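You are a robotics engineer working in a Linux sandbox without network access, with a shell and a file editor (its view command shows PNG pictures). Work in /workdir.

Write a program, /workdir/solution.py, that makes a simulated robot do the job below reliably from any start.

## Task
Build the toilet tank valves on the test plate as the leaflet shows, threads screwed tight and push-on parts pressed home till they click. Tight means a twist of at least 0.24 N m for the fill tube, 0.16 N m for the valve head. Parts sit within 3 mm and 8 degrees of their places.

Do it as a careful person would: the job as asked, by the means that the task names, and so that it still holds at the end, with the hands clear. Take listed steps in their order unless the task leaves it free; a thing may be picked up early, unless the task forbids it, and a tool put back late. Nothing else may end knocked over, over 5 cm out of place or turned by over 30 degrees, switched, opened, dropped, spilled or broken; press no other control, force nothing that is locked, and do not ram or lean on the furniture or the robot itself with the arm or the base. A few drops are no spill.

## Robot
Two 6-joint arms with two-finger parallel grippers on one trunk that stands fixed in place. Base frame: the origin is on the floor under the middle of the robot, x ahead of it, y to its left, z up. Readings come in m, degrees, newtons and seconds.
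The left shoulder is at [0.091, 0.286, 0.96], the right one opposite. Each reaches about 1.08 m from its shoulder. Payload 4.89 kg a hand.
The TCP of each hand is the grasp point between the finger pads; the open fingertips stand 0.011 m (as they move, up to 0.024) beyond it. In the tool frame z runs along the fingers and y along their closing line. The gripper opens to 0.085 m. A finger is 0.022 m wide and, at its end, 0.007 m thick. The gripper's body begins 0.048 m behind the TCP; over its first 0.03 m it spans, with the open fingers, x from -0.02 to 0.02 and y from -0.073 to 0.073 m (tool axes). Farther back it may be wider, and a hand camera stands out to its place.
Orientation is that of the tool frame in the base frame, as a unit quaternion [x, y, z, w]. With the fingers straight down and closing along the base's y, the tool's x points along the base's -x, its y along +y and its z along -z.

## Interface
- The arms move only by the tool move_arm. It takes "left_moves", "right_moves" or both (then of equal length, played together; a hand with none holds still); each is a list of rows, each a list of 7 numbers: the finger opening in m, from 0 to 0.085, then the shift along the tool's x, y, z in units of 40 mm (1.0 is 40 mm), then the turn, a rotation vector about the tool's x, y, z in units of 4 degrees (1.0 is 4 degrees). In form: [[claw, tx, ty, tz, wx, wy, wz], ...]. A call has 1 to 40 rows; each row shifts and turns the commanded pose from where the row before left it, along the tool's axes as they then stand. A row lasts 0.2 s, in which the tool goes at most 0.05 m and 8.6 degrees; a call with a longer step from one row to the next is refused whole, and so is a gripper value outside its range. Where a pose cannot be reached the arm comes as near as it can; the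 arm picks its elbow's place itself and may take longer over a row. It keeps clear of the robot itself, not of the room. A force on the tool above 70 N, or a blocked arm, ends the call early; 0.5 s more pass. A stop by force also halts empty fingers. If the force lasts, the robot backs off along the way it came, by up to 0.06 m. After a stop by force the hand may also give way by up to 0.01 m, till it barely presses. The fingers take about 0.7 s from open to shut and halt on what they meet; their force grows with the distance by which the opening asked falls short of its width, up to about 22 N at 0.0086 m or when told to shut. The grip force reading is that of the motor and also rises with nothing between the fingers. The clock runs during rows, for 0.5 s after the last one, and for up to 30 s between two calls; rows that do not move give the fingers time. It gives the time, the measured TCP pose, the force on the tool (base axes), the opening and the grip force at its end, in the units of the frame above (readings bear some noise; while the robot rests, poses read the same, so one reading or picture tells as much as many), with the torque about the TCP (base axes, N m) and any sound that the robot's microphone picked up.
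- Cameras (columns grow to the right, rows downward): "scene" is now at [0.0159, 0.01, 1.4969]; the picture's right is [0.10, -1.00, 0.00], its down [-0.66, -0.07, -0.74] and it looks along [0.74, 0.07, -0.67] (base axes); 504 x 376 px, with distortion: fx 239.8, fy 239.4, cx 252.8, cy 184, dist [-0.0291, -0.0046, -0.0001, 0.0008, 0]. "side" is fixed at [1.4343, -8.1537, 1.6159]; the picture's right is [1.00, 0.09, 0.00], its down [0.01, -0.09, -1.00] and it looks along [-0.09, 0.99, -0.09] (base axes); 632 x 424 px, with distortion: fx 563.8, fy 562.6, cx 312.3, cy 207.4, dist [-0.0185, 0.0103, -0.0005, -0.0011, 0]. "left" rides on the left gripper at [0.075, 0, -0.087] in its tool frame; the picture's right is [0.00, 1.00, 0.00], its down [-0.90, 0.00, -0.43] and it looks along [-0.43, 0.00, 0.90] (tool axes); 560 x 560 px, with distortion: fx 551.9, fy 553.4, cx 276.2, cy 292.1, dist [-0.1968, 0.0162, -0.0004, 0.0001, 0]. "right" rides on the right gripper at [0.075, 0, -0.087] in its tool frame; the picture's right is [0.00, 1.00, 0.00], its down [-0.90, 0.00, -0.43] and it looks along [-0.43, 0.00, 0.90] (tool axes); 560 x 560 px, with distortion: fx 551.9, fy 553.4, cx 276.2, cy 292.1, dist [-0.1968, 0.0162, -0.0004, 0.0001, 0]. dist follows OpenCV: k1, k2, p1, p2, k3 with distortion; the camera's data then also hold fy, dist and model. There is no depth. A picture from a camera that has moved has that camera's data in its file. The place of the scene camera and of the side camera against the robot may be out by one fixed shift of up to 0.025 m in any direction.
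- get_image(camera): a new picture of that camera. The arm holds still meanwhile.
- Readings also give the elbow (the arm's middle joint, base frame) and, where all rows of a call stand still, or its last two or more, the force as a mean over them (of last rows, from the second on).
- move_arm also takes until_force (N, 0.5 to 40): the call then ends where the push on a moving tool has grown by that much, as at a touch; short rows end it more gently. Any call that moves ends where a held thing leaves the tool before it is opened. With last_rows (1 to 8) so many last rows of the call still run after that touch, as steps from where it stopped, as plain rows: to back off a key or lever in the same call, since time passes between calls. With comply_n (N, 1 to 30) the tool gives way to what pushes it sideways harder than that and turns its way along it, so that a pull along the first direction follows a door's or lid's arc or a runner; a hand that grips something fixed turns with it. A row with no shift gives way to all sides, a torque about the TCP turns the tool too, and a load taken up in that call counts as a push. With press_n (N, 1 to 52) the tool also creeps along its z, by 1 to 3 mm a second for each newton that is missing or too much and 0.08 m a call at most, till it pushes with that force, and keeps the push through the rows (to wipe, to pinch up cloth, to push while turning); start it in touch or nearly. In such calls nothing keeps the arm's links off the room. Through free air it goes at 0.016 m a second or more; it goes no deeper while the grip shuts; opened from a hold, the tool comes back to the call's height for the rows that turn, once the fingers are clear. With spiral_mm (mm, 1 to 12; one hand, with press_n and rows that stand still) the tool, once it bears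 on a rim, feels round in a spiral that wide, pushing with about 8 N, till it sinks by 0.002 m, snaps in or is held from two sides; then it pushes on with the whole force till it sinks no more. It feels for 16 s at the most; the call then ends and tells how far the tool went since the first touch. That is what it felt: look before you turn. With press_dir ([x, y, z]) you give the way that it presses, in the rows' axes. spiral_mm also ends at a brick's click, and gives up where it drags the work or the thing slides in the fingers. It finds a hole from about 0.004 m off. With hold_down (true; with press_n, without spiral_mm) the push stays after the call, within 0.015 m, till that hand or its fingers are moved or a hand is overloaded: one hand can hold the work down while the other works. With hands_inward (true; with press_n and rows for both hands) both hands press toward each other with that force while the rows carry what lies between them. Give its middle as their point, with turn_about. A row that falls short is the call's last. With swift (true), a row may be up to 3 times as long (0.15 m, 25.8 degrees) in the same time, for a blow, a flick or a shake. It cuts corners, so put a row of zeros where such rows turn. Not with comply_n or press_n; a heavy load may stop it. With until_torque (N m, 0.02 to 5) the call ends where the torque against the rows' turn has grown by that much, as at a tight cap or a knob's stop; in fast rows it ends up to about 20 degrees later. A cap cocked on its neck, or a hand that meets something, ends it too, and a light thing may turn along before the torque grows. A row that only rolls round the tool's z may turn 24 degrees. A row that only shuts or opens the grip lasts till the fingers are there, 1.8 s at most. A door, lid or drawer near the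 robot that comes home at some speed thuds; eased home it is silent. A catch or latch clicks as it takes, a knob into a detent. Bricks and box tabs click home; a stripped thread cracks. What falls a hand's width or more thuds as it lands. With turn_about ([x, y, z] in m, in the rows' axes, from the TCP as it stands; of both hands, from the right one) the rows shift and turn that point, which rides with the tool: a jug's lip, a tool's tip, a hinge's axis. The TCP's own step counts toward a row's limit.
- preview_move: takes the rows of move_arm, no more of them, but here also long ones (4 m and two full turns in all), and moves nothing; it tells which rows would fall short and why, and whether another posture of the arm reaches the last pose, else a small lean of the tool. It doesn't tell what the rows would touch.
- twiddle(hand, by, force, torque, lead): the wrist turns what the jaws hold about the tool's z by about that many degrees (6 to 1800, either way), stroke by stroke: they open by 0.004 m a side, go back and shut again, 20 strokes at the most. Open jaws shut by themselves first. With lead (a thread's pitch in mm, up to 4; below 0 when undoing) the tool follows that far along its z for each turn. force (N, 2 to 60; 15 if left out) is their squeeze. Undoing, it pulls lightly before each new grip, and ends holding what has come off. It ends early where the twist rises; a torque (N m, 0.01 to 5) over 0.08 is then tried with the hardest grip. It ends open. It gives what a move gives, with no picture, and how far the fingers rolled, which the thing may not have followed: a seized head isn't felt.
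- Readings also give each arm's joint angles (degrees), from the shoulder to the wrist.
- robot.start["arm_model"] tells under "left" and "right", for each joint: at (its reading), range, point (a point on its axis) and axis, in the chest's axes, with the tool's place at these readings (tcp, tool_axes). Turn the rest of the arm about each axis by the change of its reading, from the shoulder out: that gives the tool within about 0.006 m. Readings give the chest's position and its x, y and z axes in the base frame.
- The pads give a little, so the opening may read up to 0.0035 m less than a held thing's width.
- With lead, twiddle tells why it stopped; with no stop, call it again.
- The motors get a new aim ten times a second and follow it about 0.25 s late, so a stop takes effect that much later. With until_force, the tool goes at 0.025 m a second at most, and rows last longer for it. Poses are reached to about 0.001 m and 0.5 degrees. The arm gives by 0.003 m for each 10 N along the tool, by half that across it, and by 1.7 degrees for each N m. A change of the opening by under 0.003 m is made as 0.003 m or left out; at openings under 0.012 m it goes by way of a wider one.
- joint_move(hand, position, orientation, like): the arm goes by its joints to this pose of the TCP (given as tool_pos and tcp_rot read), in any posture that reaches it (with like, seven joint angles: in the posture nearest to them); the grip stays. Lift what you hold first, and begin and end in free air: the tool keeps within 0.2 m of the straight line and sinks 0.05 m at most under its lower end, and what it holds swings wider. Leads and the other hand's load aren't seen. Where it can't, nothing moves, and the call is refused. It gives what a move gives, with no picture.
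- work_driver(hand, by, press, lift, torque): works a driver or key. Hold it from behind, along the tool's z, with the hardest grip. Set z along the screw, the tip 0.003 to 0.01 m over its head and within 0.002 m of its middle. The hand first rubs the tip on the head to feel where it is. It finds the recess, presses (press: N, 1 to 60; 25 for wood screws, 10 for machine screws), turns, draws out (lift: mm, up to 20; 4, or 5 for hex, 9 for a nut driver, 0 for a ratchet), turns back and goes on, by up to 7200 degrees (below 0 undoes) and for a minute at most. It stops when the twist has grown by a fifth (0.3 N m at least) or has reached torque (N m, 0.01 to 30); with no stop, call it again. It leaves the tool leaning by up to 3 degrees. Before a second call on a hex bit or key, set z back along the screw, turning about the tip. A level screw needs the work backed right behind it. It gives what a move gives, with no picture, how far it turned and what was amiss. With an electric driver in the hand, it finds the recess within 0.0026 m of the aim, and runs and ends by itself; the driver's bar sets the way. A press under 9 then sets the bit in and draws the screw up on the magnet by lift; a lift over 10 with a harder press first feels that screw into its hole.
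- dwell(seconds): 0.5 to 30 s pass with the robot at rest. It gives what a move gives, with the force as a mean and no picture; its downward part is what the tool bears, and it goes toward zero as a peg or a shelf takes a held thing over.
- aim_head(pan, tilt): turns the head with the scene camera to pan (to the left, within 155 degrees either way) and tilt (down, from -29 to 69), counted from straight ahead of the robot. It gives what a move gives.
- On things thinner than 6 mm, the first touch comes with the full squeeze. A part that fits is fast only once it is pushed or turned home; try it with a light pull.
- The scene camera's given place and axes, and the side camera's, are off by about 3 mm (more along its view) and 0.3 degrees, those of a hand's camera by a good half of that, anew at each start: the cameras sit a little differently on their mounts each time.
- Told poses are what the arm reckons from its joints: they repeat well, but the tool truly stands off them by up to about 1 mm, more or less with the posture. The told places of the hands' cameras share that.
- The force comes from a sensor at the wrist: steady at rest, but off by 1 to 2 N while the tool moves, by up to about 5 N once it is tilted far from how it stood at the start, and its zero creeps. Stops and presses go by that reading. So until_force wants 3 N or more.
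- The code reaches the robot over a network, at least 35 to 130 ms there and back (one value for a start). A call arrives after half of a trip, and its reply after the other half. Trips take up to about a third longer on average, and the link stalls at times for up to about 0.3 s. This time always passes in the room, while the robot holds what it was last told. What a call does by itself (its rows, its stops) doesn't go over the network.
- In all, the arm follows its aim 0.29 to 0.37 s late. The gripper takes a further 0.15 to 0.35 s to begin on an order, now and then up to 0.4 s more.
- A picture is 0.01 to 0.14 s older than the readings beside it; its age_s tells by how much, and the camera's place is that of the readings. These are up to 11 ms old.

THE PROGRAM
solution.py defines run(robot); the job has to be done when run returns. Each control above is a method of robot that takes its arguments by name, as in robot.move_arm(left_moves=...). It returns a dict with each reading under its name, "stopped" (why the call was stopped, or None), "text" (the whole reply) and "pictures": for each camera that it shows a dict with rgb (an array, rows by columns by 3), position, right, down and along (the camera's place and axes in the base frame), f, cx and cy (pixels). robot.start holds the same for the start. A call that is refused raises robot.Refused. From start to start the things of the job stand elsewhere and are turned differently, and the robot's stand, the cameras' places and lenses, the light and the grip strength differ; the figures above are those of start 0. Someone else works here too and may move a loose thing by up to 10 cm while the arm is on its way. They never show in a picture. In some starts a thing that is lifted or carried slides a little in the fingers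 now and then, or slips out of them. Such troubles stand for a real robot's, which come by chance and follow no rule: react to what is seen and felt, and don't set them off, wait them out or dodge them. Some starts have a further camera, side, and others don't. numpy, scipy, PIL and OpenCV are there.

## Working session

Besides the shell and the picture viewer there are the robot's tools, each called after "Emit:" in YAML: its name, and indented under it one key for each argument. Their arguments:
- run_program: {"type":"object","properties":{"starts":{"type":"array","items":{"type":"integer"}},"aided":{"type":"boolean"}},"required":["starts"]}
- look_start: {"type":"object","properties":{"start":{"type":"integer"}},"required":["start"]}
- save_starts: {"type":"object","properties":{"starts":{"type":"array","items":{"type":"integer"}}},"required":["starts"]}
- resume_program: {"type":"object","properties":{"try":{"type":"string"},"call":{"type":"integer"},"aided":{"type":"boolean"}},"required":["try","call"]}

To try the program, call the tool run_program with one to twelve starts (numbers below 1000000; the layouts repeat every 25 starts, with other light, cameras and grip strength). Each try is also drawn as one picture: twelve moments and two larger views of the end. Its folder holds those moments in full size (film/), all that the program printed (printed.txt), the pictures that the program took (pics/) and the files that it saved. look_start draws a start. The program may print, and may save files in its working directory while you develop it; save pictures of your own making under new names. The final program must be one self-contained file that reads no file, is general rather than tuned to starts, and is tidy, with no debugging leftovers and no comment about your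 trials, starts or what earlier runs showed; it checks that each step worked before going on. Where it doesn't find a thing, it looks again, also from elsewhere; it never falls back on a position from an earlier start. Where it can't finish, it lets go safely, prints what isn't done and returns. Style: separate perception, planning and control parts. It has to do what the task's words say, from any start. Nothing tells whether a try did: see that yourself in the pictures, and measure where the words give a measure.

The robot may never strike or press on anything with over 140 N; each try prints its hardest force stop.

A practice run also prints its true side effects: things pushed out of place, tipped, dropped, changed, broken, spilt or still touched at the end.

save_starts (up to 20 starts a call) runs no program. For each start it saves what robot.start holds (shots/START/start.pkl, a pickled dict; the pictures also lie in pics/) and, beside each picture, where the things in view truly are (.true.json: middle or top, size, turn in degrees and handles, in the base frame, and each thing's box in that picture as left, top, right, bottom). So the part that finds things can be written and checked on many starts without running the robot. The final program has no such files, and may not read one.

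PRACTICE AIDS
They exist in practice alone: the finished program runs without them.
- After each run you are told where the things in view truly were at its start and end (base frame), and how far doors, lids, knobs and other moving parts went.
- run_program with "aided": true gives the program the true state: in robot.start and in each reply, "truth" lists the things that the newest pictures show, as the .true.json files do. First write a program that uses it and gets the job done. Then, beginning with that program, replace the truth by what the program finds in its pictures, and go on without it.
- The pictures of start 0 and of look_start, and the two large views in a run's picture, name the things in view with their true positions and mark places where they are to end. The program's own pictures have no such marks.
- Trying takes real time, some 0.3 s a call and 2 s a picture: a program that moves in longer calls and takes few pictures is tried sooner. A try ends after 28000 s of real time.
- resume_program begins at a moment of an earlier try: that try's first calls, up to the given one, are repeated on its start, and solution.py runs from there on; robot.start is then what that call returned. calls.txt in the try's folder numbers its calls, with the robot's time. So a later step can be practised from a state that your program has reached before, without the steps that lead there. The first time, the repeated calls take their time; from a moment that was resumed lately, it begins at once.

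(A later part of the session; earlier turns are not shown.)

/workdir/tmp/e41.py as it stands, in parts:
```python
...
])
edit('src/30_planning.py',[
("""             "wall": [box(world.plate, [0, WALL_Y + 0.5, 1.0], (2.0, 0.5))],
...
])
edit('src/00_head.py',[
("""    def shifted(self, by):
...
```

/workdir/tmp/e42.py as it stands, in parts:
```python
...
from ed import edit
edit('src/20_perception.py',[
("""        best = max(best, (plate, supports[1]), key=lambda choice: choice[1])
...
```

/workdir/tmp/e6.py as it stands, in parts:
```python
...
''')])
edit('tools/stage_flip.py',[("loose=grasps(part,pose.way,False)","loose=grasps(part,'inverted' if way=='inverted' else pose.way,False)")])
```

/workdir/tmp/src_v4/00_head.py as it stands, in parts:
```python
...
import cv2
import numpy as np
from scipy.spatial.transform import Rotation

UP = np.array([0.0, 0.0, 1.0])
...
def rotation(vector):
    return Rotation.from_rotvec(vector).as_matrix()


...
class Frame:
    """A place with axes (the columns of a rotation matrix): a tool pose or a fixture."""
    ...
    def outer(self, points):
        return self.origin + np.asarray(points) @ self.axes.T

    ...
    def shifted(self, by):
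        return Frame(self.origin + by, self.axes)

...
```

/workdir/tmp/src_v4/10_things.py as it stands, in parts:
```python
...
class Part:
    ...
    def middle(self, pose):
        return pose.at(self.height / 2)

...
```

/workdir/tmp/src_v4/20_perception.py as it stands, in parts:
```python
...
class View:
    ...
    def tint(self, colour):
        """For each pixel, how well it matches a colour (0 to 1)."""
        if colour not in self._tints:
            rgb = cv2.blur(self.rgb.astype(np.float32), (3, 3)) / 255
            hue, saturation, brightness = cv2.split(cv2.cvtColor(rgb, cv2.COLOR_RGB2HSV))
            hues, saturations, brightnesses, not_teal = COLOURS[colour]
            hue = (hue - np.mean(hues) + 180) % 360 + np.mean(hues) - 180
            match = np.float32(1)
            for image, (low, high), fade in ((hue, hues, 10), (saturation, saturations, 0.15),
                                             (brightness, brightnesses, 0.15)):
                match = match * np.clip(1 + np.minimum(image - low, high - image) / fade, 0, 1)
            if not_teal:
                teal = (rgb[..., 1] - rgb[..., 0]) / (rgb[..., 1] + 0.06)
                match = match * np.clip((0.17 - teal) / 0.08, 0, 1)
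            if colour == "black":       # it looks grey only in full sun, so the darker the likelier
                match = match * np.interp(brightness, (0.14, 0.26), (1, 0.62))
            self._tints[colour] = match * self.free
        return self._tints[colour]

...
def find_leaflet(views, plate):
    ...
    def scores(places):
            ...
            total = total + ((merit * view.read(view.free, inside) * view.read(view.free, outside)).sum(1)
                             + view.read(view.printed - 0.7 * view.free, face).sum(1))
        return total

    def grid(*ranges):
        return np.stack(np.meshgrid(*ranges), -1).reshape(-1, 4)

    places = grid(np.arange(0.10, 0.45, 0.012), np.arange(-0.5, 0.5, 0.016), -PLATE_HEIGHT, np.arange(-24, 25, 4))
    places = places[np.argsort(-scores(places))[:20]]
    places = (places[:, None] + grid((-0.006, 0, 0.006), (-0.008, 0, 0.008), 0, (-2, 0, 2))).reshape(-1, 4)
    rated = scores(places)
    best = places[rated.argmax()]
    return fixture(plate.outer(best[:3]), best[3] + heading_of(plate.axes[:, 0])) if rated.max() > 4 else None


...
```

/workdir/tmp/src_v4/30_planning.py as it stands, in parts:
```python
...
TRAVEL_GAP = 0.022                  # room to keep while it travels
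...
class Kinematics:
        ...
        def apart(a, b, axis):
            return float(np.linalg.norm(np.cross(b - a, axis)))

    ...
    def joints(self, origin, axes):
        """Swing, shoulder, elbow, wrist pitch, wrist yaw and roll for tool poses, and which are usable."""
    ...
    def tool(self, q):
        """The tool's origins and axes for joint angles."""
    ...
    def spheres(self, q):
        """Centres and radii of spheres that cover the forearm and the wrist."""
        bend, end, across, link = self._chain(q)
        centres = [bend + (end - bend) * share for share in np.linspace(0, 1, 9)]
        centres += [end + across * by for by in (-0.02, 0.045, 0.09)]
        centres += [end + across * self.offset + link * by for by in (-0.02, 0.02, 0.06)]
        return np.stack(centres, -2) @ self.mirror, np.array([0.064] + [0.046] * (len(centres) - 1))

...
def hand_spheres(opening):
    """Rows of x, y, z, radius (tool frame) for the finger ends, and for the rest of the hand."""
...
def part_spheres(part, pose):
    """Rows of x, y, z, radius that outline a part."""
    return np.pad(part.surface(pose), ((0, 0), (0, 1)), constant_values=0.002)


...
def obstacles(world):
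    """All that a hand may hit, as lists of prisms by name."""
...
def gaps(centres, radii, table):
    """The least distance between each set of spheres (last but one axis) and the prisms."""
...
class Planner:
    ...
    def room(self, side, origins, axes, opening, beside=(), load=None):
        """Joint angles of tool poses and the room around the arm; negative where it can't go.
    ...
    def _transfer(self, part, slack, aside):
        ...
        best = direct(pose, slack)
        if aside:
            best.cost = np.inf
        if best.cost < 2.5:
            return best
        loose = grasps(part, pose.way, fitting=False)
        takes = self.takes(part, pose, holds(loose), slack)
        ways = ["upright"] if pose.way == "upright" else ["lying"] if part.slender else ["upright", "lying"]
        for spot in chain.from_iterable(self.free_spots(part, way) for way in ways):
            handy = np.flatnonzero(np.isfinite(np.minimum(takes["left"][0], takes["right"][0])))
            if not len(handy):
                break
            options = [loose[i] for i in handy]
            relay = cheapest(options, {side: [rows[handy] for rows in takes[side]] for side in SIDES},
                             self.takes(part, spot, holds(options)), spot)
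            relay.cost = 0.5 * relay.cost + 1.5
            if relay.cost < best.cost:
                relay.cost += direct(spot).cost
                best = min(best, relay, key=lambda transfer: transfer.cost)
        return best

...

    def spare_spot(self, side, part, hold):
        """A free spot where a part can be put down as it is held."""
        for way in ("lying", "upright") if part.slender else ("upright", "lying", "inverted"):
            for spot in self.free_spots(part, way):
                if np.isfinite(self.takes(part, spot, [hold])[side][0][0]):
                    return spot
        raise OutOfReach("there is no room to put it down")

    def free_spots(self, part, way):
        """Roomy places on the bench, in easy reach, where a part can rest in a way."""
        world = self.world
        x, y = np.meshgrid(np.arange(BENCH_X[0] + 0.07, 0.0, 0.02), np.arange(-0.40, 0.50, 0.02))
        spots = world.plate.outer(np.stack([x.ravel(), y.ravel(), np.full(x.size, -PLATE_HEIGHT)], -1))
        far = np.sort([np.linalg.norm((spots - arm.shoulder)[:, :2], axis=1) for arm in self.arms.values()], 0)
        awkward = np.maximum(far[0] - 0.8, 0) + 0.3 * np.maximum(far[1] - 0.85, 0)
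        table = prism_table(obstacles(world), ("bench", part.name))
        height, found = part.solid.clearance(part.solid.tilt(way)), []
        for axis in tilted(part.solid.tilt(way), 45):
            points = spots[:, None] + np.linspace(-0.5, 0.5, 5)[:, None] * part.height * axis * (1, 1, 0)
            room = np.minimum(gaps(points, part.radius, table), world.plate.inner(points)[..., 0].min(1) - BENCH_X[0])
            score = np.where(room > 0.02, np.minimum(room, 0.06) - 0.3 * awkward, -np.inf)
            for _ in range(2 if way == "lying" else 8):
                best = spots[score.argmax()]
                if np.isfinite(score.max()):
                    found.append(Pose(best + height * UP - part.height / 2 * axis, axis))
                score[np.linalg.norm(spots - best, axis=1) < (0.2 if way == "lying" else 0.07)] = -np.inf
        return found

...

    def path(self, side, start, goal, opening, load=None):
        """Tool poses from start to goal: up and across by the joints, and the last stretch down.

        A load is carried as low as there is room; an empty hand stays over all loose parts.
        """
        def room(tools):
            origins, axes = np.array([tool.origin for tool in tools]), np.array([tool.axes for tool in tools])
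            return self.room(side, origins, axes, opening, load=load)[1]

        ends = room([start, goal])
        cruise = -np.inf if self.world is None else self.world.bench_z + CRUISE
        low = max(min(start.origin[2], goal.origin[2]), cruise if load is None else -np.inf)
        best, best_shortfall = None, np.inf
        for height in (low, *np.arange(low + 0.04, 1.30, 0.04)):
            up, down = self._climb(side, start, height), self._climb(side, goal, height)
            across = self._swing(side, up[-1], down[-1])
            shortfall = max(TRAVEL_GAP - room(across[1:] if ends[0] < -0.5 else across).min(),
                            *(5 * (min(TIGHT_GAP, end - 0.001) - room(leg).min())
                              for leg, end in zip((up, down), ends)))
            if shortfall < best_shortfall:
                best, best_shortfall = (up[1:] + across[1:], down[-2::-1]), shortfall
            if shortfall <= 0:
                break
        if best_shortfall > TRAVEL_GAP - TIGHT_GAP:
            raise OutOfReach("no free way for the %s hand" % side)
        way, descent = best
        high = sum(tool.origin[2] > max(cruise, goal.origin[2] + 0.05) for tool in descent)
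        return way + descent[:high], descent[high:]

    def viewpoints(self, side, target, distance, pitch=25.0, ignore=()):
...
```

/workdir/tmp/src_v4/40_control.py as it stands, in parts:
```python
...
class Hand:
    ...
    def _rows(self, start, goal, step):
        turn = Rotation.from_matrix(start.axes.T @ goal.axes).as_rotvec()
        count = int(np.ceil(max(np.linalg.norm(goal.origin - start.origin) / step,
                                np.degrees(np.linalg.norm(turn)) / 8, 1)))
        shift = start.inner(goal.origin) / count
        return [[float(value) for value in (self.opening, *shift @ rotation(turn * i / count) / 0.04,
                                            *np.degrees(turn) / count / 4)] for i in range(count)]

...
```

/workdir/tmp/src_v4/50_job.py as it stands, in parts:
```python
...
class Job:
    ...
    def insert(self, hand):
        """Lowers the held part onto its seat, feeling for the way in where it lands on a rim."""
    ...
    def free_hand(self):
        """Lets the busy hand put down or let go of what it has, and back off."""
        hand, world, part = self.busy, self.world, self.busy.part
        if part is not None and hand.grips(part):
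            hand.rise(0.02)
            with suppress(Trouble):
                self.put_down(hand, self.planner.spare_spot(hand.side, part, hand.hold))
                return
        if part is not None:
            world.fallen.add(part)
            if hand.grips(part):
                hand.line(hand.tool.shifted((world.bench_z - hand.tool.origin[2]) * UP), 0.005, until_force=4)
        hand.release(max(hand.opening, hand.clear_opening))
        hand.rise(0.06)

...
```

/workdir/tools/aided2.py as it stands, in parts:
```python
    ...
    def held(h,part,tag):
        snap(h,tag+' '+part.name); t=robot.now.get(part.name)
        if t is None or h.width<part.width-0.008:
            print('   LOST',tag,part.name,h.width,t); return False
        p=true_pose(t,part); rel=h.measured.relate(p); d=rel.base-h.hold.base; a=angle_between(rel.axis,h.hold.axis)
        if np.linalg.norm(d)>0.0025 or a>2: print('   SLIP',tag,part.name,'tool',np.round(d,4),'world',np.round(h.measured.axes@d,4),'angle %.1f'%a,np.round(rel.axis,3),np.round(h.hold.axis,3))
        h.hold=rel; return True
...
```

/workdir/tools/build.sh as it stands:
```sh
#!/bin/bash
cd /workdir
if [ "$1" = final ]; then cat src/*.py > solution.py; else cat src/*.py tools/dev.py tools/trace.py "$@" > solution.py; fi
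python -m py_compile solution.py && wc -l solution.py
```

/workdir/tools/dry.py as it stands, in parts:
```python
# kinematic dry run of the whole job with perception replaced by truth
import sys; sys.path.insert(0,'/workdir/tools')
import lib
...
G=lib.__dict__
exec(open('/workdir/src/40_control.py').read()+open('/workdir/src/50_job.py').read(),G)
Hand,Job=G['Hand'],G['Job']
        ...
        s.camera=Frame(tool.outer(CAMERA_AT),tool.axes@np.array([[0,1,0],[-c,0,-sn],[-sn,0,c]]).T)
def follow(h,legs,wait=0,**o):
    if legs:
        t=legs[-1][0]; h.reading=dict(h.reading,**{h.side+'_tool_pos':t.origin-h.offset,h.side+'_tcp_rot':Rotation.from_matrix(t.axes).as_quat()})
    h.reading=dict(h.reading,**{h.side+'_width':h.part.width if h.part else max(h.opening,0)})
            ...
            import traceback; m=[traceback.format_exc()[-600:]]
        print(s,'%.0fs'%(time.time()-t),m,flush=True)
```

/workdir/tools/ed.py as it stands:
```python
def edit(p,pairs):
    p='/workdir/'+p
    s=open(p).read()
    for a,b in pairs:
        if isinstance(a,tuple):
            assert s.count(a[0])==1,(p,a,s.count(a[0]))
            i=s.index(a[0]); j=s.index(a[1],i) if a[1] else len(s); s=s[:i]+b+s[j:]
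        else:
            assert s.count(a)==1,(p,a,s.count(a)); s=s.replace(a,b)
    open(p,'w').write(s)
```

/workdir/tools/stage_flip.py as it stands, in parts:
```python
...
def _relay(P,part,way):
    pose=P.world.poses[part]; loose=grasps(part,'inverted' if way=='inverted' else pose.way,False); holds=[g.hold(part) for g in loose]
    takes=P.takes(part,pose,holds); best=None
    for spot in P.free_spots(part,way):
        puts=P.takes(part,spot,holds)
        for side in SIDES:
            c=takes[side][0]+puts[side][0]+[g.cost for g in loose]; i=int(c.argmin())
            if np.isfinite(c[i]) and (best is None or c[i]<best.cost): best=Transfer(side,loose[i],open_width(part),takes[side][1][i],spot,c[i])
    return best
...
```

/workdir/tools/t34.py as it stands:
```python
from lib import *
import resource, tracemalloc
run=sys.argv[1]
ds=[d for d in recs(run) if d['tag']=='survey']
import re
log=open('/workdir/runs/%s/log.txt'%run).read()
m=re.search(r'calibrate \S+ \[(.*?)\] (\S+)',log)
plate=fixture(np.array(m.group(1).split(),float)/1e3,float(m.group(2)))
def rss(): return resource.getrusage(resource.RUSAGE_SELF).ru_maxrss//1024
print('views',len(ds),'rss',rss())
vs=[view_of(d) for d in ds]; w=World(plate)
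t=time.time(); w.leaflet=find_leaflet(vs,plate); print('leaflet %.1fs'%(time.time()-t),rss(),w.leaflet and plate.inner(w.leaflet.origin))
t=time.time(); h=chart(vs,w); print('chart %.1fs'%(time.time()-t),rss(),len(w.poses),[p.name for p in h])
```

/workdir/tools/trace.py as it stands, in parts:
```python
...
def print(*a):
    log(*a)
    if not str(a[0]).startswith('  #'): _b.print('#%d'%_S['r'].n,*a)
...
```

```bash
cd /workdir && cat >> tools/dry.py <<'EOF'
EOF
python - <<'EOF'
import sys; sys.path.insert(0,'/workdir/tools')
from ed import edit
edit('tools/dry.py',[
("""def follow(h,legs,wait=0,**o):
""","""ST=dict(rows=0,high=0,least=1.0,n=0,dist=0.0)
def follow(h,legs,wait=0,**o):
    if legs and h.part is not None and legs[0][1]==0.04:
        load=part_spheres(h.part,h.hold); P=[h.tool]+[g for g,_ in legs]; fine=[]
        for a,b in zip(P,P[1:]):
            n=len(h._rows(a,b,0.04)); rv=Rotation.from_matrix(a.axes.T@b.axes).as_rotvec()
            fs=[Frame(a.origin+(b.origin-a.origin)*k/(3*n),a.axes@rotation(rv*k/(3*n))) for k in range(1,3*n+1)]
            fine+=fs; d=np.linalg.norm(b.origin-a.origin); ST['dist']+=d
            ST['high']+=d*np.mean([f.outer(load[:,:3])[:,2].min()-0.74>0.08 for f in fs])
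        if not o:
            r=h.planner.room(h.side,np.array([f.origin for f in fine]),np.array([f.axes for f in fine]),h.width,load=load)[1]
            ST['least']=min(ST['least'],r.min())
        ST['n']+=not o
"""),
("print(s,'%.0fs'%(time.time()-t),m,flush=True)","print(s,'%.0fs'%(time.time()-t),'carries %d dist %.2f high %.2f least %.0f'%(ST['n'],ST['dist'],ST['high'],ST['least']*1e3),m,flush=True); ST.update(high=0,least=1.0,n=0,dist=0.0)"),
])
EOF
(OMP_NUM_THREADS=1 python tools/dry.py "range(0,24,4)" > tmp/dry0.txt & OMP_NUM_THREADS=1 python tools/dry.py "range(3,24,4)" > tmp/dry1.txt; wait); sort -n tmp/dry0.txt tmp/dry1.txt
cat > tmp/e43.py <<'EOF'
import sys; sys.path.insert(0,'/workdir/tools')
from ed import edit
edit('src/00_head.py',[("import numpy as np\n","import numpy as np\nfrom scipy.ndimage import minimum_filter1d\n")])
edit('src/20_perception.py',[
("            self._tints[colour] = match * self.free\n","            self._tints = {colour: match * self.free}\n"),
("""    places = places[np.argsort(-scores(places))[:20]]
""","""    places = places[np.argsort(-np.concatenate([scores(some) for some in np.array_split(places, 8)]))[:20]]
"""),
])
edit('src/30_planning.py',[
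("""        for spot in chain.from_iterable(self.free_spots(part, way) for way in ways):
""","""        for spot in chain.from_iterable(self.free_spots(part, way, part.middle(pose)) for way in ways):
"""),
("""            relay.cost = 0.5 * relay.cost + 1.5
""","""            relay.cost = 0.5 * relay.cost + 1.2 + 2 * part.apart(pose, spot)
"""),
('''    def spare_spot(self, side, part, hold):
        """A free spot where a part can be put down as it is held."""
        for way in ("lying", "upright") if part.slender else ("upright", "lying", "inverted"):
            for spot in self.free_spots(part, way):
''','''    def spare_spot(self, side, part, hold, near):
        """A free spot where a part can be put down as it is held."""
        for way in ("lying", "upright") if part.slender else ("upright", "lying", "inverted"):
            for spot in self.free_spots(part, way, near):
'''),
('''    def free_spots(self, part, way):
        """Roomy places on the bench, in easy reach, where a part can rest in a way."""
''','''    def free_spots(self, part, way, near):
        """Roomy places on the bench, in easy reach and not far from a point, where a part can rest in a way."""
'''),
("""        awkward = np.maximum(far[0] - 0.8, 0) + 0.3 * np.maximum(far[1] - 0.85, 0)
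""","""        awkward = (np.maximum(far[0] - 0.8, 0) + 0.3 * np.maximum(far[1] - 0.85, 0)
                   + 0.2 * np.linalg.norm((spots - near)[:, :2], axis=1))
"""),
("for _ in range(2 if way == \"lying\" else 8):","for _ in range(3 if way == \"lying\" else 8):"),
('''    def path(self, side, start, goal, opening, load=None):
''','''    def _lowered(self, side, tools, floors, opening, load):
        """A stretch of a path, let down as far as there is room, without dips; its ends stay over their floors."""
        drops = np.arange(0, 0.3, 0.015)
        origins = np.array([tool.origin for tool in tools])[:, None] - drops[:, None] * UP
        axes = np.repeat([[tool.axes] for tool in tools], len(drops), 1)
        free = self.room(side, origins, axes, opening, load=load)[1] >= TRAVEL_GAP
        free[[0, -1]] &= origins[[0, -1], :, 2] >= np.array(floors)[:, None]
        drop = minimum_filter1d(drops[np.cumprod(free[:, 1:], 1).sum(1)], 3)
        drop = np.maximum(np.minimum.accumulate(drop), np.minimum.accumulate(drop[::-1])[::-1])
        return [tool.shifted(-by * UP) for tool, by in zip(tools, drop)]

    def path(self, side, start, goal, opening, load=None):
'''),
("""                best, best_shortfall = (up[1:] + across[1:], down[-2::-1]), shortfall
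""","""                best, best_shortfall = (up, across, down), shortfall
"""),
("""        way, descent = best
        high = sum(tool.origin[2] > max(cruise, goal.origin[2] + 0.05) for tool in descent)
        return way + descent[:high], descent[high:]
""","""        up, across, down = best
        if load is not None:
            across = self._lowered(side, across, (start.origin[2], goal.origin[2]), opening, load)
        ascent = [tool for tool in up if tool.origin[2] < across[0].origin[2]]
        descent = [tool for tool in down[::-1] if tool.origin[2] < across[-1].origin[2]]
        high = sum(tool.origin[2] > max(cruise, goal.origin[2] + 0.05) for tool in descent)
        return (ascent + across)[1:] + descent[:high], descent[high:]
"""),
])
edit('src/50_job.py',[("self.planner.spare_spot(hand.side, part, hand.hold)","self.planner.spare_spot(hand.side, part, hand.hold, hand.tool.origin)")])
edit('tools/stage_flip.py',[("P.free_spots(part,way)","P.free_spots(part,way,pose.base)")])
EOF
python tmp/e43.py; (OMP_NUM_THREADS=1 python tools/dry.py "range(0,24,4)" > tmp/dry0.txt & OMP_NUM_THREADS=1 python tools/dry.py "range(3,24,4)" > tmp/dry1.txt; wait); echo; sort -n tmp/dry0.txt tmp/dry1.txt; python tools/t34.py 028_start45
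```

```text
0 12s carries 11 dist 5.28 high 4.35 least 16 []
3 13s carries 11 dist 5.53 high 4.91 least 21 []
4 20s carries 12 dist 6.64 high 5.70 least 15 []
7 28s carries 12 dist 6.42 high 5.50 least -1 []
8 23s carries 12 dist 5.85 high 4.87 least 24 []
11 13s carries 11 dist 5.82 high 5.20 least 18 []
12 14s carries 11 dist 5.39 high 4.62 least 23 []
15 14s carries 11 dist 5.53 high 4.74 least 23 []
16 16s carries 11 dist 5.72 high 4.86 least 16 []
19 26s carries 12 dist 5.85 high 4.94 least 19 []
20 23s carries 12 dist 6.71 high 5.97 least 21 []
23 14s carries 11 dist 5.06 high 4.37 least 22 []

0 13s carries 11 dist 4.41 high 2.80 least 16 []
3 14s carries 11 dist 4.50 high 2.90 least 21 []
4 24s carries 12 dist 5.10 high 3.36 least 20 []
7 31s carries 12 dist 4.75 high 2.87 least -1 []
8 25s carries 12 dist 4.87 high 2.82 least 20 []
11 12s carries 11 dist 4.94 high 3.56 least 18 []
12 14s carries 11 dist 4.53 high 2.98 least 20 []
15 13s carries 11 dist 4.63 high 3.17 least 20 []
16 16s carries 11 dist 4.91 high 3.61 least 16 []
19 30s carries 12 dist 4.87 high 3.24 least 15 []
20 29s carries 12 dist 5.75 high 3.91 least 19 []
23 16s carries 11 dist 4.16 high 2.76 least 21 []
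views 6 rss 84
leaflet 1.8s 121 [ 0.19 -0.13 -0.03]
chart 13.4s 222 11 []
```

```bash
cd /workdir && python - <<'EOF'
import sys; sys.path.insert(0,'/workdir/tools')
from ed import edit
edit('tools/dry.py',[
("""            ST['least']=min(ST['least'],r.min())
""","""            ST['least']=min(ST['least'],r.min())
            if r.min()<0.006 and os.environ.get('V'):
                i=int(r.argmin()); f=fine[i]; named=obstacles(h.planner.world); fg,bd=hand_spheres(h.width); q=h.planner.arms[h.side].joints(f.origin,f.axes)[0]
                print(h.part.name,h.side,i,len(r),(r[:12]*1e3).round(),f.origin,{n:[round(float(g)*1e3) for g in (gaps(f.outer(load[:,:3]),load[:,3],t),gaps(f.outer(fg[:,:3]),fg[:,3],t),gaps(f.outer(bd[:,:3]),bd[:,3],t),gaps(*h.planner.arms[h.side].spheres(q),t))] for n,t in named.items() if gaps(f.outer(np.concatenate([load,fg,bd])[:,:3]),np.concatenate([load,fg,bd])[:,3],t)<0.008})
"""),
("print(s,'%.0fs'%(time.time()-t),'carries","import builtins; builtins.print(s,'%.0fs'%(time.time()-t),'carries"),
])
EOF
V=1 python tools/dry.py "[7]"
```

```text
fill tube right 0 72 [-1. -1. -1.  3.  9. 15. 16. 16. 16. 16. 16. 16.] [0.82 0.11 0.81] {'fill': [-1, 68, 54, 190], 'shank gasket': [2, 65, 68, 207]}
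7 31s carries 12 dist 4.75 high 2.87 least -1 []
```

```bash
cd /workdir && grep -A12 "== find fill tube" runs/022_start32/log.txt | cut -c1-200 | head -30; python - <<'EOF'
import json,cv2,numpy as np,glob,pickle
for t in json.load(open('/workdir/shots/7/pics/000_scene.true.json'))['things']:
    if t['name']=='fill tube': print(t)
fs=[f for f in sorted(glob.glob('/workdir/runs/022_start32/v*.pkl')) if pickle.load(open(f,'rb'))['tag']=='close fill tube']
cv2.imwrite('/workdir/tmp/m.png',cv2.imread(fs[0][:-3]+'png')[::-1,::-1])
EOF
```

```text
== find fill tube #56
 locate 0.72 1 (array([ 67.3, 175.1,  -5.1]), array([-99.8,  -0.4,  -6.4])) 
 found 1 views score 0.71 [ 67.3 175.1  -5.1] [-99.8  -0.4  -6.4] 
 take left tilt -100 h 65 x 0 d 6 open 33 spot (array([-52.5, 460.1,  -8.1]), array([-99.9,   0. ,  -3.5])) cost 3.8
  #60 206s l 3 {'until_force': 8} [0.8233, 0.105, 0.8176] F [0.0, -0.9, 1.0] Tz 0.01 w 0.0329 0.1  
  #63 210s l 9 {'until_force': 6} [0.8232, 0.1051, 0.7745] F [0.6, 0.0, 0.8] Tz 0.04 w 0.0329 0.1  
  #65 213s l 7 {'until_force': 12} [0.8232, 0.1052, 0.8046] F [-0.3, -0.7, -0.7] Tz 0.01 w 0.0269 25.1  
 held 0.65 moved [-0.1  0.   0. ] 0.1 
  #68 224s l 5 {'until_force': 8} [0.7036, 0.3908, 0.798] F [-0.1, -0.3, -0.1] Tz 0.03 w 0.0265 25.5  
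 held 0.75 moved [-0.1 -0.   2.9] 0.0 
  #70 227s l 12 {'until_force': 4} [0.705, 0.3905, 0.7759] F [-0.1, -0.6, 0.1] Tz 0.01 w 0.0265 26.3 row 9 (left hand): FORCE 
== find fill tube #72
 locate 0.74 1 (array([-52.3, 459.6,  -3.9]), array([-99.8,   0.4,  -6.1])) 
 locate 0.66 2 (array([-50.9, 460.1,  -5.6]), array([-99.8,   0.3,  -6.3])) 
 found 2 views score 0.67 [-50.9 460.1  -5.6] [-99.8   0.3  -6.3] 
 take left tilt -20 h 100 x 0 d 6 open 43 spot None cost 0.7
  #78 248s l 3 {'until_force': 8} [0.6522, 0.3908, 0.8168] F [-1.4, -0.8, 1.2] Tz 0.11 w 0.0432 0.0  
  #81 252s l 12 {'until_force': 6} [0.6516, 0.3906, 0.759] F [-1.9, -0.7, 0.9] Tz 0.1 w 0.0432 0.0  
  #83 256s l 7 {'until_force': 12} [0.6516, 0.3907, 0.7886] F [-1.8, -0.8, 0.2] Tz 0.11 w 0.0269 25.6  
 held 0.70 moved [1.2 0.  0.6] 0.5 
  #86 268s l 4 {'until_force': 8} [0.8227, 0.031, 0.9226] F [0.1, -1.0, -0.4] Tz 0.01 w 0.0269 26.1  
 held 0.60 moved [ 1.8  0.3 -2.4] 0.8 
  #89 272s l 15 {'until_force': 4} [0.8234, 0.0303, 0.8992] F [1.3, -1.1, 0.2] Tz -0.01 w 0.0269 25.7 row 11 (left hand): FORCE 
 inserted [1.2 0.1 9.1]
{'name': 'fill tube', 'centre': [0.821, 0.104, 0.756], 'size': [0.036, 0.036, 0.135], 'yaw': -91.0, 'tilt': 92, 'foot_top_z': [0.728, 0.783], 'box': [239, 163, 248, 188]}
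```

View /workdir/tmp/m.png

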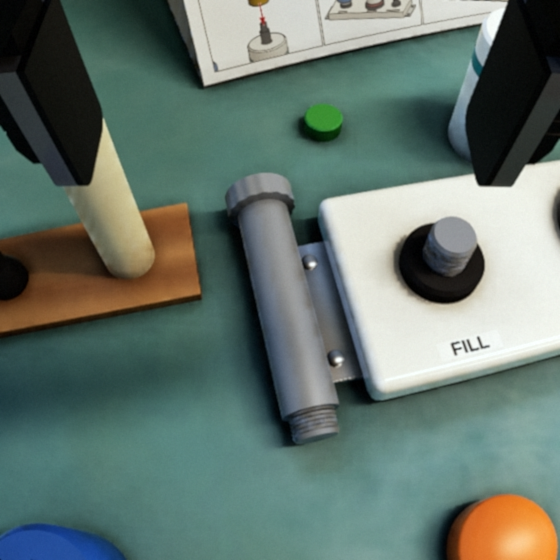

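```bash
cd /workdir && tools/build.sh && cp -r src tmp/src_v5
```

```text
2135 solution.py
```

Emit:
run_program:
  starts: [44,45,48,49,50,51,52,53,54,55,56,57]

```text
start 44: the program ran to its end; ended at 891 s after 311 calls; force stops 0; side effects: none; picture: runs/029_start44/film.png
truly, at the start (base frame, m): shank gasket middle [0.655, -0.097, 0.745], turned 4.0 degrees; float cup middle [0.655, 0.055, 0.764], turned -75.0 degrees; valve seal middle [0.926, -0.054, 0.746], turned 93.0 degrees; flush seal middle [0.662, -0.271, 0.745], turned -17.0 degrees; flush canister middle [0.994, -0.19, 0.782], turned -140.0 degrees; fill tube middle [0.915, 0.255, 0.76], turned -44.0 degrees; valve head middle [0.711, 0.292, 0.753], turned 165.0 degrees; valve cap middle [0.765, 0.137, 0.751], turned -107.0 degrees; guide post middle [0.87, 0.2, 0.81], turned -90.0 degrees; stop knob middle [0.8, -0.338, 0.749], turned -112.0 degrees; overflow tube middle [0.87, 0.13, 0.808], turned -90.0 degrees
truly, at the end (base frame, m): shank gasket middle [0.82, -0.026, 0.771], turned 4.0 degrees; float cup middle [0.82, -0.025, 0.812], turned -89.0 degrees; flush seal middle [0.82, -0.135, 0.777], turned 6.0 degrees; flush canister middle [0.819, -0.135, 0.825], turned -137.0 degrees; fill tube middle [0.82, -0.025, 0.843], turned 144.0 degrees; valve head middle [0.82, -0.025, 0.912], turned 147.0 degrees; valve cap middle [0.82, -0.025, 0.928], turned 170.0 degrees; guide post middle [0.82, -0.135, 0.835], turned -109.0 degrees; stop knob middle [0.82, -0.135, 0.895], turned -93.0 degrees; overflow tube middle [0.82, -0.22, 0.832], turned -117.0 degrees
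#177 valve cap: it left the fingers
#311 END 891s

start 45: the program ran to its end; ended at 934 s after 224 calls; force stops 0; side effects: none; picture: runs/029_start45/film.png
truly, at the start (base frame, m): shank gasket middle [0.692, -0.184, 0.745], turned 121.0 degrees; float cup middle [0.775, 0.25, 0.764], turned -41.0 degrees; valve seal middle [0.646, 0.103, 0.746], turned 11.0 degrees; flush seal middle [0.71, -0.012, 0.745], turned -52.0 degrees; flush canister middle [0.641, -0.53, 0.782], turned 74.0 degrees; fill tube middle [0.959, 0.069, 0.756], turned -57.0 degrees; valve head middle [0.74, 0.139, 0.753], turned 153.0 degrees; valve cap middle [0.806, 0.345, 0.751], turned 83.0 degrees; guide post middle [0.87, 0.2, 0.81], turned -90.0 degrees; stop knob middle [0.822, -0.485, 0.749], turned 150.0 degrees; overflow tube middle [0.87, 0.13, 0.808], turned -90.0 degrees
truly, at the end (base frame, m): shank gasket middle [0.82, -0.025, 0.771], turned 136.0 degrees; float cup middle [0.775, 0.25, 0.764], turned -41.0 degrees; valve seal middle [0.646, 0.103, 0.746], turned 11.0 degrees; flush seal middle [0.71, -0.012, 0.745], turned -52.0 degrees; flush canister middle [0.641, -0.53, 0.782], turned 74.0 degrees; fill tube middle [1.289, 0.002, 0.754], turned 135.0 degrees; valve head middle [0.74, 0.139, 0.753], turned 153.0 degrees; valve cap middle [0.806, 0.345, 0.751], turned 83.0 degrees; guide post middle [0.87, 0.2, 0.81], turned -90.0 degrees; stop knob middle [0.822, -0.485, 0.749], turned 150.0 degrees; overflow tube middle [0.87, 0.13, 0.808], turned -90.0 degrees
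#37 CHART missing valve head
#74 fill tube: it left the fingers
#223 Stopped: the fill tube was not found.
#223 Not fitted: fill tube, float cup, valve head, valve seal, valve cap, flush seal, guide post, flush canister, stop knob, overflow tube.
#224 END 934s

start 48: the program ran to its end; ended at 757 s after 273 calls; force stops 0; side effects: none; picture: runs/029_start48/film.png
truly, at the start (base frame, m): shank gasket middle [0.952, -0.067, 0.745], turned 0.0 degrees; float cup middle [0.7, -0.243, 0.764], turned -159.0 degrees; valve seal middle [0.729, 0.192, 0.746], turned 111.0 degrees; flush seal middle [0.683, -0.455, 0.745], turned -166.0 degrees; flush canister middle [0.804, -0.418, 0.782], turned -90.0 degrees; fill tube middle [0.683, 0.069, 0.756], turned -101.0 degrees; valve head middle [0.766, 0.032, 0.753], turned 99.0 degrees; valve cap middle [0.664, -0.058, 0.751], turned 145.0 degrees; guide post middle [0.87, 0.15, 0.81], turned -90.0 degrees; stop knob middle [0.681, -0.381, 0.749], turned 91.0 degrees; overflow tube middle [0.87, 0.08, 0.808], turned -90.0 degrees
truly, at the end (base frame, m): shank gasket middle [0.821, -0.075, 0.771], turned -5.0 degrees; float cup middle [0.821, -0.075, 0.812], turned -145.0 degrees; valve seal middle [0.82, -0.075, 0.927], turned 94.0 degrees; flush seal middle [0.819, -0.186, 0.777], turned -112.0 degrees; flush canister middle [0.821, -0.185, 0.825], turned -72.0 degrees; fill tube middle [0.82, -0.075, 0.843], turned 150.0 degrees; valve head middle [0.82, -0.075, 0.912], turned 141.0 degrees; valve cap middle [0.82, -0.075, 0.928], turned 145.0 degrees; guide post middle [0.82, -0.185, 0.835], turned -120.0 degrees; stop knob middle [0.82, -0.185, 0.895], turned 98.0 degrees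; overflow tube middle [0.82, -0.27, 0.832], turned -114.0 degrees
#273 END 757s

start 49: the program ran to its end; ended at 874 s after 308 calls; force stops 0; side effects: none; picture: runs/029_start49/film.png
truly, at the start (base frame, m): shank gasket middle [0.865, 0.024, 0.745], turned 37.0 degrees; float cup middle [0.762, 0.28, 0.764], turned -116.0 degrees; valve seal middle [0.737, -0.12, 0.746], turned -57.0 degrees; flush seal middle [0.833, -0.519, 0.745], turned 132.0 degrees; flush canister middle [0.63, -0.24, 0.782], turned -159.0 degrees; fill tube middle [0.962, 0.031, 0.756], turned -66.0 degrees; valve head middle [0.695, -0.01, 0.753], turned -25.0 degrees; valve cap middle [0.652, 0.126, 0.751], turned 27.0 degrees; guide post middle [0.87, 0.15, 0.81], turned -90.0 degrees; stop knob middle [0.701, -0.373, 0.749], turned 154.0 degrees; overflow tube middle [0.87, 0.08, 0.808], turned -90.0 degrees
truly, at the end (base frame, m): shank gasket middle [0.82, -0.076, 0.771], turned -43.0 degrees; float cup middle [0.82, -0.075, 0.812], turned -155.0 degrees; valve seal middle [0.82, -0.074, 0.927], turned -39.0 degrees; flush seal middle [0.82, -0.184, 0.777], turned 174.0 degrees; flush canister middle [0.821, -0.185, 0.825], turned -157.0 degrees; fill tube middle [0.82, -0.075, 0.843], turned 141.0 degrees; valve head middle [0.82, -0.075, 0.912], turned -35.0 degrees; valve cap middle [0.82, -0.075, 0.928], turned 9.0 degrees; guide post middle [0.82, -0.185, 0.835], turned -121.0 degrees; stop knob middle [0.82, -0.185, 0.895], turned 168.0 degrees; overflow tube middle [0.82, -0.27, 0.832], turned -116.0 degrees
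#197 flush seal: it left the fingers
#308 END 874s

start 50: the program ran to its end; ended at 775 s after 270 calls; force stops 0; side effects: none; picture: runs/029_start50/film.png
truly, at the start (base frame, m): shank gasket middle [0.69, -0.226, 0.745], turned -102.0 degrees; float cup middle [1.028, 0.078, 0.764], turned -172.0 degrees; valve seal middle [0.768, 0.26, 0.746], turned -27.0 degrees; flush seal middle [0.762, -0.331, 0.745], turned -142.0 degrees; flush canister middle [0.694, -0.071, 0.782], turned -165.0 degrees; fill tube middle [0.698, 0.077, 0.756], turned 96.0 degrees; valve head middle [0.782, 0.364, 0.753], turned 69.0 degrees; valve cap middle [1.011, 0.235, 0.751], turned -167.0 degrees; guide post middle [0.92, 0.25, 0.81], turned -90.0 degrees; stop knob middle [0.772, -0.055, 0.749], turned 127.0 degrees; overflow tube middle [0.92, 0.18, 0.808], turned -90.0 degrees
truly, at the end (base frame, m): shank gasket middle [0.87, 0.025, 0.771], turned -78.0 degrees; float cup middle [0.87, 0.024, 0.812], turned -180.0 degrees; valve seal middle [0.87, 0.024, 0.927], turned -45.0 degrees; flush seal middle [0.869, -0.086, 0.777], turned -117.0 degrees; flush canister middle [0.87, -0.086, 0.825], turned -171.0 degrees; fill tube middle [0.87, 0.025, 0.843], turned 147.0 degrees; valve head middle [0.87, 0.025, 0.912], turned 52.0 degrees; valve cap middle [0.87, 0.025, 0.928], turned -137.0 degrees; guide post middle [0.87, -0.085, 0.835], turned -85.0 degrees; stop knob middle [0.87, -0.085, 0.895], turned 127.0 degrees; overflow tube middle [0.87, -0.17, 0.832], turned -127.0 degrees
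#270 END 775s

start 51: the program ran to its end; ended at 794 s after 271 calls; force stops 0; side effects: none; picture: runs/029_start51/film.png
truly, at the start (base frame, m): shank gasket middle [0.706, 0.109, 0.745], turned -74.0 degrees; float cup middle [0.745, 0.243, 0.764], turned -99.0 degrees; valve seal middle [0.615, 0.069, 0.746], turned 75.0 degrees; flush seal middle [0.851, -0.262, 0.745], turned -79.0 degrees; flush canister middle [0.694, 0.001, 0.782], turned -39.0 degrees; fill tube middle [0.658, 0.385, 0.756], turned 72.0 degrees; valve head middle [0.765, 0.337, 0.753], turned 125.0 degrees; valve cap middle [0.997, 0.369, 0.751], turned -49.0 degrees; guide post middle [0.87, 0.3, 0.81], turned -90.0 degrees; stop knob middle [0.657, -0.3, 0.749], turned 162.0 degrees; overflow tube middle [0.87, 0.23, 0.808], turned -90.0 degrees
truly, at the end (base frame, m): shank gasket middle [0.819, 0.076, 0.771], turned -69.0 degrees; float cup middle [0.82, 0.076, 0.812], turned -114.0 degrees; flush seal middle [0.82, -0.034, 0.777], turned -61.0 degrees; flush canister middle [0.82, -0.035, 0.825], turned -45.0 degrees; fill tube middle [0.82, 0.075, 0.843], turned 147.0 degrees; valve head middle [0.82, 0.075, 0.912], turned 103.0 degrees; valve cap middle [0.82, 0.075, 0.928], turned -67.0 degrees; guide post middle [0.82, -0.035, 0.835], turned -138.0 degrees; stop knob middle [0.82, -0.035, 0.895], turned -180.0 degrees; overflow tube middle [0.82, -0.12, 0.832], turned -120.0 degrees
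#271 END 794s

start 52: the program ran to its end; ended at 750 s after 273 calls; force stops 0; side effects: none; picture: runs/029_start52/film.png
truly, at the start (base frame, m): shank gasket middle [0.766, 0.112, 0.745], turned -22.0 degrees; float cup middle [0.685, -0.031, 0.764], turned 39.0 degrees; valve seal middle [0.704, 0.088, 0.746], turned -170.0 degrees; flush seal middle [0.649, -0.345, 0.745], turned 41.0 degrees; flush canister middle [0.946, -0.105, 0.782], turned 168.0 degrees; fill tube middle [0.743, 0.312, 0.756], turned 47.0 degrees; valve head middle [0.639, 0.085, 0.753], turned -41.0 degrees; valve cap middle [0.691, 0.198, 0.751], turned -98.0 degrees; guide post middle [0.87, 0.2, 0.81], turned -90.0 degrees; stop knob middle [0.971, -0.366, 0.749], turned -9.0 degrees; overflow tube middle [0.87, 0.13, 0.808], turned -90.0 degrees
truly, at the end (base frame, m): shank gasket middle [0.819, -0.026, 0.771], turned -65.0 degrees; float cup middle [0.82, -0.026, 0.812], turned 23.0 degrees; valve seal middle [0.821, -0.025, 0.927], turned 179.0 degrees; flush seal middle [0.821, -0.135, 0.777], turned 70.0 degrees; flush canister middle [0.82, -0.135, 0.825], turned 149.0 degrees; fill tube middle [0.82, -0.025, 0.843], turned 139.0 degrees; valve head middle [0.82, -0.025, 0.912], turned -55.0 degrees; valve cap middle [0.82, -0.025, 0.928], turned -116.0 degrees; guide post middle [0.82, -0.135, 0.835], turned -126.0 degrees; stop knob middle [0.82, -0.135, 0.895], turned 8.0 degrees; overflow tube middle [0.82, -0.22, 0.832], turned -120.0 degrees
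#273 END 750s

start 53: the program ran to its end; ended at 729 s after 270 calls; force stops 0; side effects: none; picture: runs/029_start53/film.png
truly, at the start (base frame, m): shank gasket middle [0.699, 0.322, 0.745], turned -113.0 degrees; float cup middle [0.43, 0.48, 0.764], turned -165.0 degrees; valve seal middle [0.381, 0.599, 0.746], turned 70.0 degrees; flush seal middle [0.525, 0.384, 0.745], turned -143.0 degrees; flush canister middle [0.779, 0.112, 0.782], turned 75.0 degrees; fill tube middle [0.545, 0.532, 0.756], turned 19.0 degrees; valve head middle [0.462, 0.632, 0.753], turned 125.0 degrees; valve cap middle [0.714, 0.612, 0.751], turned -27.0 degrees; guide post middle [0.544, 0.686, 0.81], turned -45.0 degrees; stop knob middle [0.949, 0.294, 0.749], turned 130.0 degrees; overflow tube middle [0.594, 0.636, 0.808], turned -45.0 degrees
truly, at the end (base frame, m): shank gasket middle [0.669, 0.49, 0.771], turned -113.0 degrees; float cup middle [0.668, 0.492, 0.812], turned 179.0 degrees; valve seal middle [0.668, 0.492, 0.927], turned 40.0 degrees; flush seal middle [0.746, 0.414, 0.777], turned -141.0 degrees; flush canister middle [0.746, 0.414, 0.825], turned 100.0 degrees; fill tube middle [0.668, 0.491, 0.843], turned -173.0 degrees; valve head middle [0.668, 0.491, 0.912], turned 62.0 degrees; valve cap middle [0.668, 0.491, 0.928], turned -40.0 degrees; guide post middle [0.746, 0.414, 0.835], turned -57.0 degrees; stop knob middle [0.746, 0.414, 0.895], turned 139.0 degrees; overflow tube middle [0.806, 0.354, 0.832], turned -75.0 degrees
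#270 END 729s

start 54: the program ran to its end; ended at 820 s after 291 calls; force stops 0; side effects: none; picture: runs/029_start54/film.png
truly, at the start (base frame, m): shank gasket middle [0.817, 0.425, 0.745], turned -166.0 degrees; float cup middle [0.729, 0.12, 0.764], turned 60.0 degrees; valve seal middle [0.688, 0.289, 0.746], turned -60.0 degrees; flush canister middle [0.749, -0.087, 0.782], turned 17.0 degrees; fill tube middle [0.985, 0.122, 0.756], turned -90.0 degrees; valve head middle [0.688, -0.003, 0.753], turned -86.0 degrees; valve cap middle [1.027, 0.397, 0.751], turned -61.0 degrees; guide post middle [0.92, 0.25, 0.81], turned -90.0 degrees; stop knob middle [0.756, -0.272, 0.749], turned -140.0 degrees; overflow tube middle [0.92, 0.18, 0.808], turned -90.0 degrees
truly, at the end (base frame, m): flush seal middle [0.87, -0.086, 0.777], turned 13.0 degrees; flush canister middle [0.871, -0.085, 0.825], turned 11.0 degrees; guide post middle [0.87, -0.085, 0.835], turned -86.0 degrees; stop knob middle [0.87, -0.085, 0.895], turned -126.0 degrees; overflow tube middle [0.87, -0.17, 0.832], turned -132.0 degrees
#291 END 820s

start 55: the program ran to its end; ended at 1496 s after 448 calls; force stops 0; side effects: none; picture: runs/029_start55/film.png
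truly, at the start (base frame, m): shank gasket middle [0.7, 0.372, 0.745], turned -130.0 degrees; float cup middle [0.799, 0.347, 0.764], turned 48.0 degrees; valve seal middle [0.802, 0.138, 0.746], turned 156.0 degrees; flush seal middle [0.708, -0.112, 0.745], turned 75.0 degrees; flush canister middle [0.758, 0.028, 0.782], turned 176.0 degrees; fill tube middle [0.69, 0.151, 0.756], turned 109.0 degrees; valve head middle [1.026, 0.4, 0.753], turned -14.0 degrees; valve cap middle [0.837, 0.232, 0.751], turned -153.0 degrees; guide post middle [0.92, 0.25, 0.81], turned -90.0 degrees; stop knob middle [0.984, -0.15, 0.749], turned 156.0 degrees; overflow tube middle [0.92, 0.18, 0.808], turned -90.0 degrees
truly, at the end (base frame, m): shank gasket middle [0.871, 0.024, 0.771], turned -155.0 degrees; float cup middle [0.869, 0.025, 0.812], turned 4.0 degrees; valve seal middle [0.87, 0.025, 0.927], turned 151.0 degrees; flush seal middle [0.87, -0.085, 0.777], turned 86.0 degrees; flush canister middle [0.87, -0.085, 0.825], turned 162.0 degrees; fill tube middle [0.87, 0.025, 0.843], turned 148.0 degrees; valve head middle [0.87, 0.025, 0.912], turned -29.0 degrees; valve cap middle [0.87, 0.025, 0.928], turned -172.0 degrees; guide post middle [0.87, -0.085, 0.835], turned -90.0 degrees; stop knob middle [0.87, -0.085, 0.895], turned 157.0 degrees; overflow tube middle [0.87, -0.17, 0.832], turned -126.0 degrees
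#45 CHART missing valve head
#448 END 1496s

start 56: the program ran to its end; ended at 823 s after 278 calls; force stops 0; side effects: none; picture: runs/029_start56/film.png
truly, at the start (base frame, m): shank gasket middle [0.674, -0.055, 0.745], turned 23.0 degrees; float cup middle [0.937, -0.032, 0.764], turned -166.0 degrees; valve seal middle [0.732, -0.036, 0.746], turned 78.0 degrees; flush seal middle [0.68, -0.353, 0.745], turned -98.0 degrees; flush canister middle [0.92, -0.128, 0.782], turned -129.0 degrees; fill tube middle [0.73, 0.351, 0.756], turned 130.0 degrees; valve head middle [0.683, 0.048, 0.753], turned 141.0 degrees; valve cap middle [1.053, 0.2, 0.751], turned 173.0 degrees; guide post middle [0.87, 0.25, 0.81], turned -90.0 degrees; stop knob middle [0.682, -0.135, 0.749], turned -115.0 degrees; overflow tube middle [0.87, 0.18, 0.808], turned -90.0 degrees
truly, at the end (base frame, m): shank gasket middle [0.82, 0.025, 0.771], turned 38.0 degrees; float cup middle [0.821, 0.025, 0.812], turned -114.0 degrees; valve seal middle [0.82, 0.024, 0.927], turned 72.0 degrees; flush seal middle [0.82, -0.086, 0.777], turned -66.0 degrees; flush canister middle [0.82, -0.085, 0.825], turned -129.0 degrees; fill tube middle [0.82, 0.025, 0.843], turned 145.0 degrees; valve head middle [0.82, 0.025, 0.912], turned 147.0 degrees; valve cap middle [0.82, 0.025, 0.928], turned 166.0 degrees; guide post middle [0.82, -0.085, 0.835], turned -98.0 degrees; stop knob middle [0.82, -0.085, 0.895], turned -114.0 degrees; overflow tube middle [0.82, -0.17, 0.832], turned -114.0 degrees
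#278 END 823s

start 57: the program ran to its end; ended at 887 s after 298 calls; force stops 0; side effects: none; picture: runs/029_start57/film.png
truly, at the start (base frame, m): shank gasket middle [0.693, 0.348, 0.745], turned -128.0 degrees; float cup middle [0.706, 0.226, 0.764], turned -90.0 degrees; valve seal middle [0.945, 0.052, 0.746], turned 126.0 degrees; flush seal middle [0.778, -0.307, 0.745], turned -28.0 degrees; flush canister middle [0.916, -0.055, 0.782], turned 174.0 degrees; fill tube middle [0.821, 0.104, 0.756], turned -91.0 degrees; valve head middle [0.652, -0.054, 0.753], turned -50.0 degrees; valve cap middle [0.685, 0.035, 0.751], turned -62.0 degrees; guide post middle [0.87, 0.25, 0.81], turned -90.0 degrees; stop knob middle [0.918, -0.353, 0.749], turned -75.0 degrees; overflow tube middle [0.87, 0.18, 0.808], turned -90.0 degrees
truly, at the end (base frame, m): shank gasket middle [0.821, 0.024, 0.771], turned -153.0 degrees; float cup middle [0.82, 0.024, 0.812], turned -103.0 degrees; valve seal middle [0.819, 0.024, 0.927], turned 126.0 degrees; flush seal middle [0.819, -0.085, 0.777], turned -5.0 degrees; flush canister middle [0.82, -0.085, 0.825], turned 144.0 degrees; fill tube middle [0.82, 0.025, 0.843], turned 7.0 degrees; valve head middle [0.82, 0.025, 0.912], turned -31.0 degrees; valve cap middle [0.82, 0.025, 0.928], turned -56.0 degrees; guide post middle [0.82, -0.085, 0.835], turned -101.0 degrees; stop knob middle [0.82, -0.085, 0.895], turned -57.0 degrees; overflow tube middle [0.82, -0.17, 0.832], turned -119.0 degrees
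#298 END 887s
```

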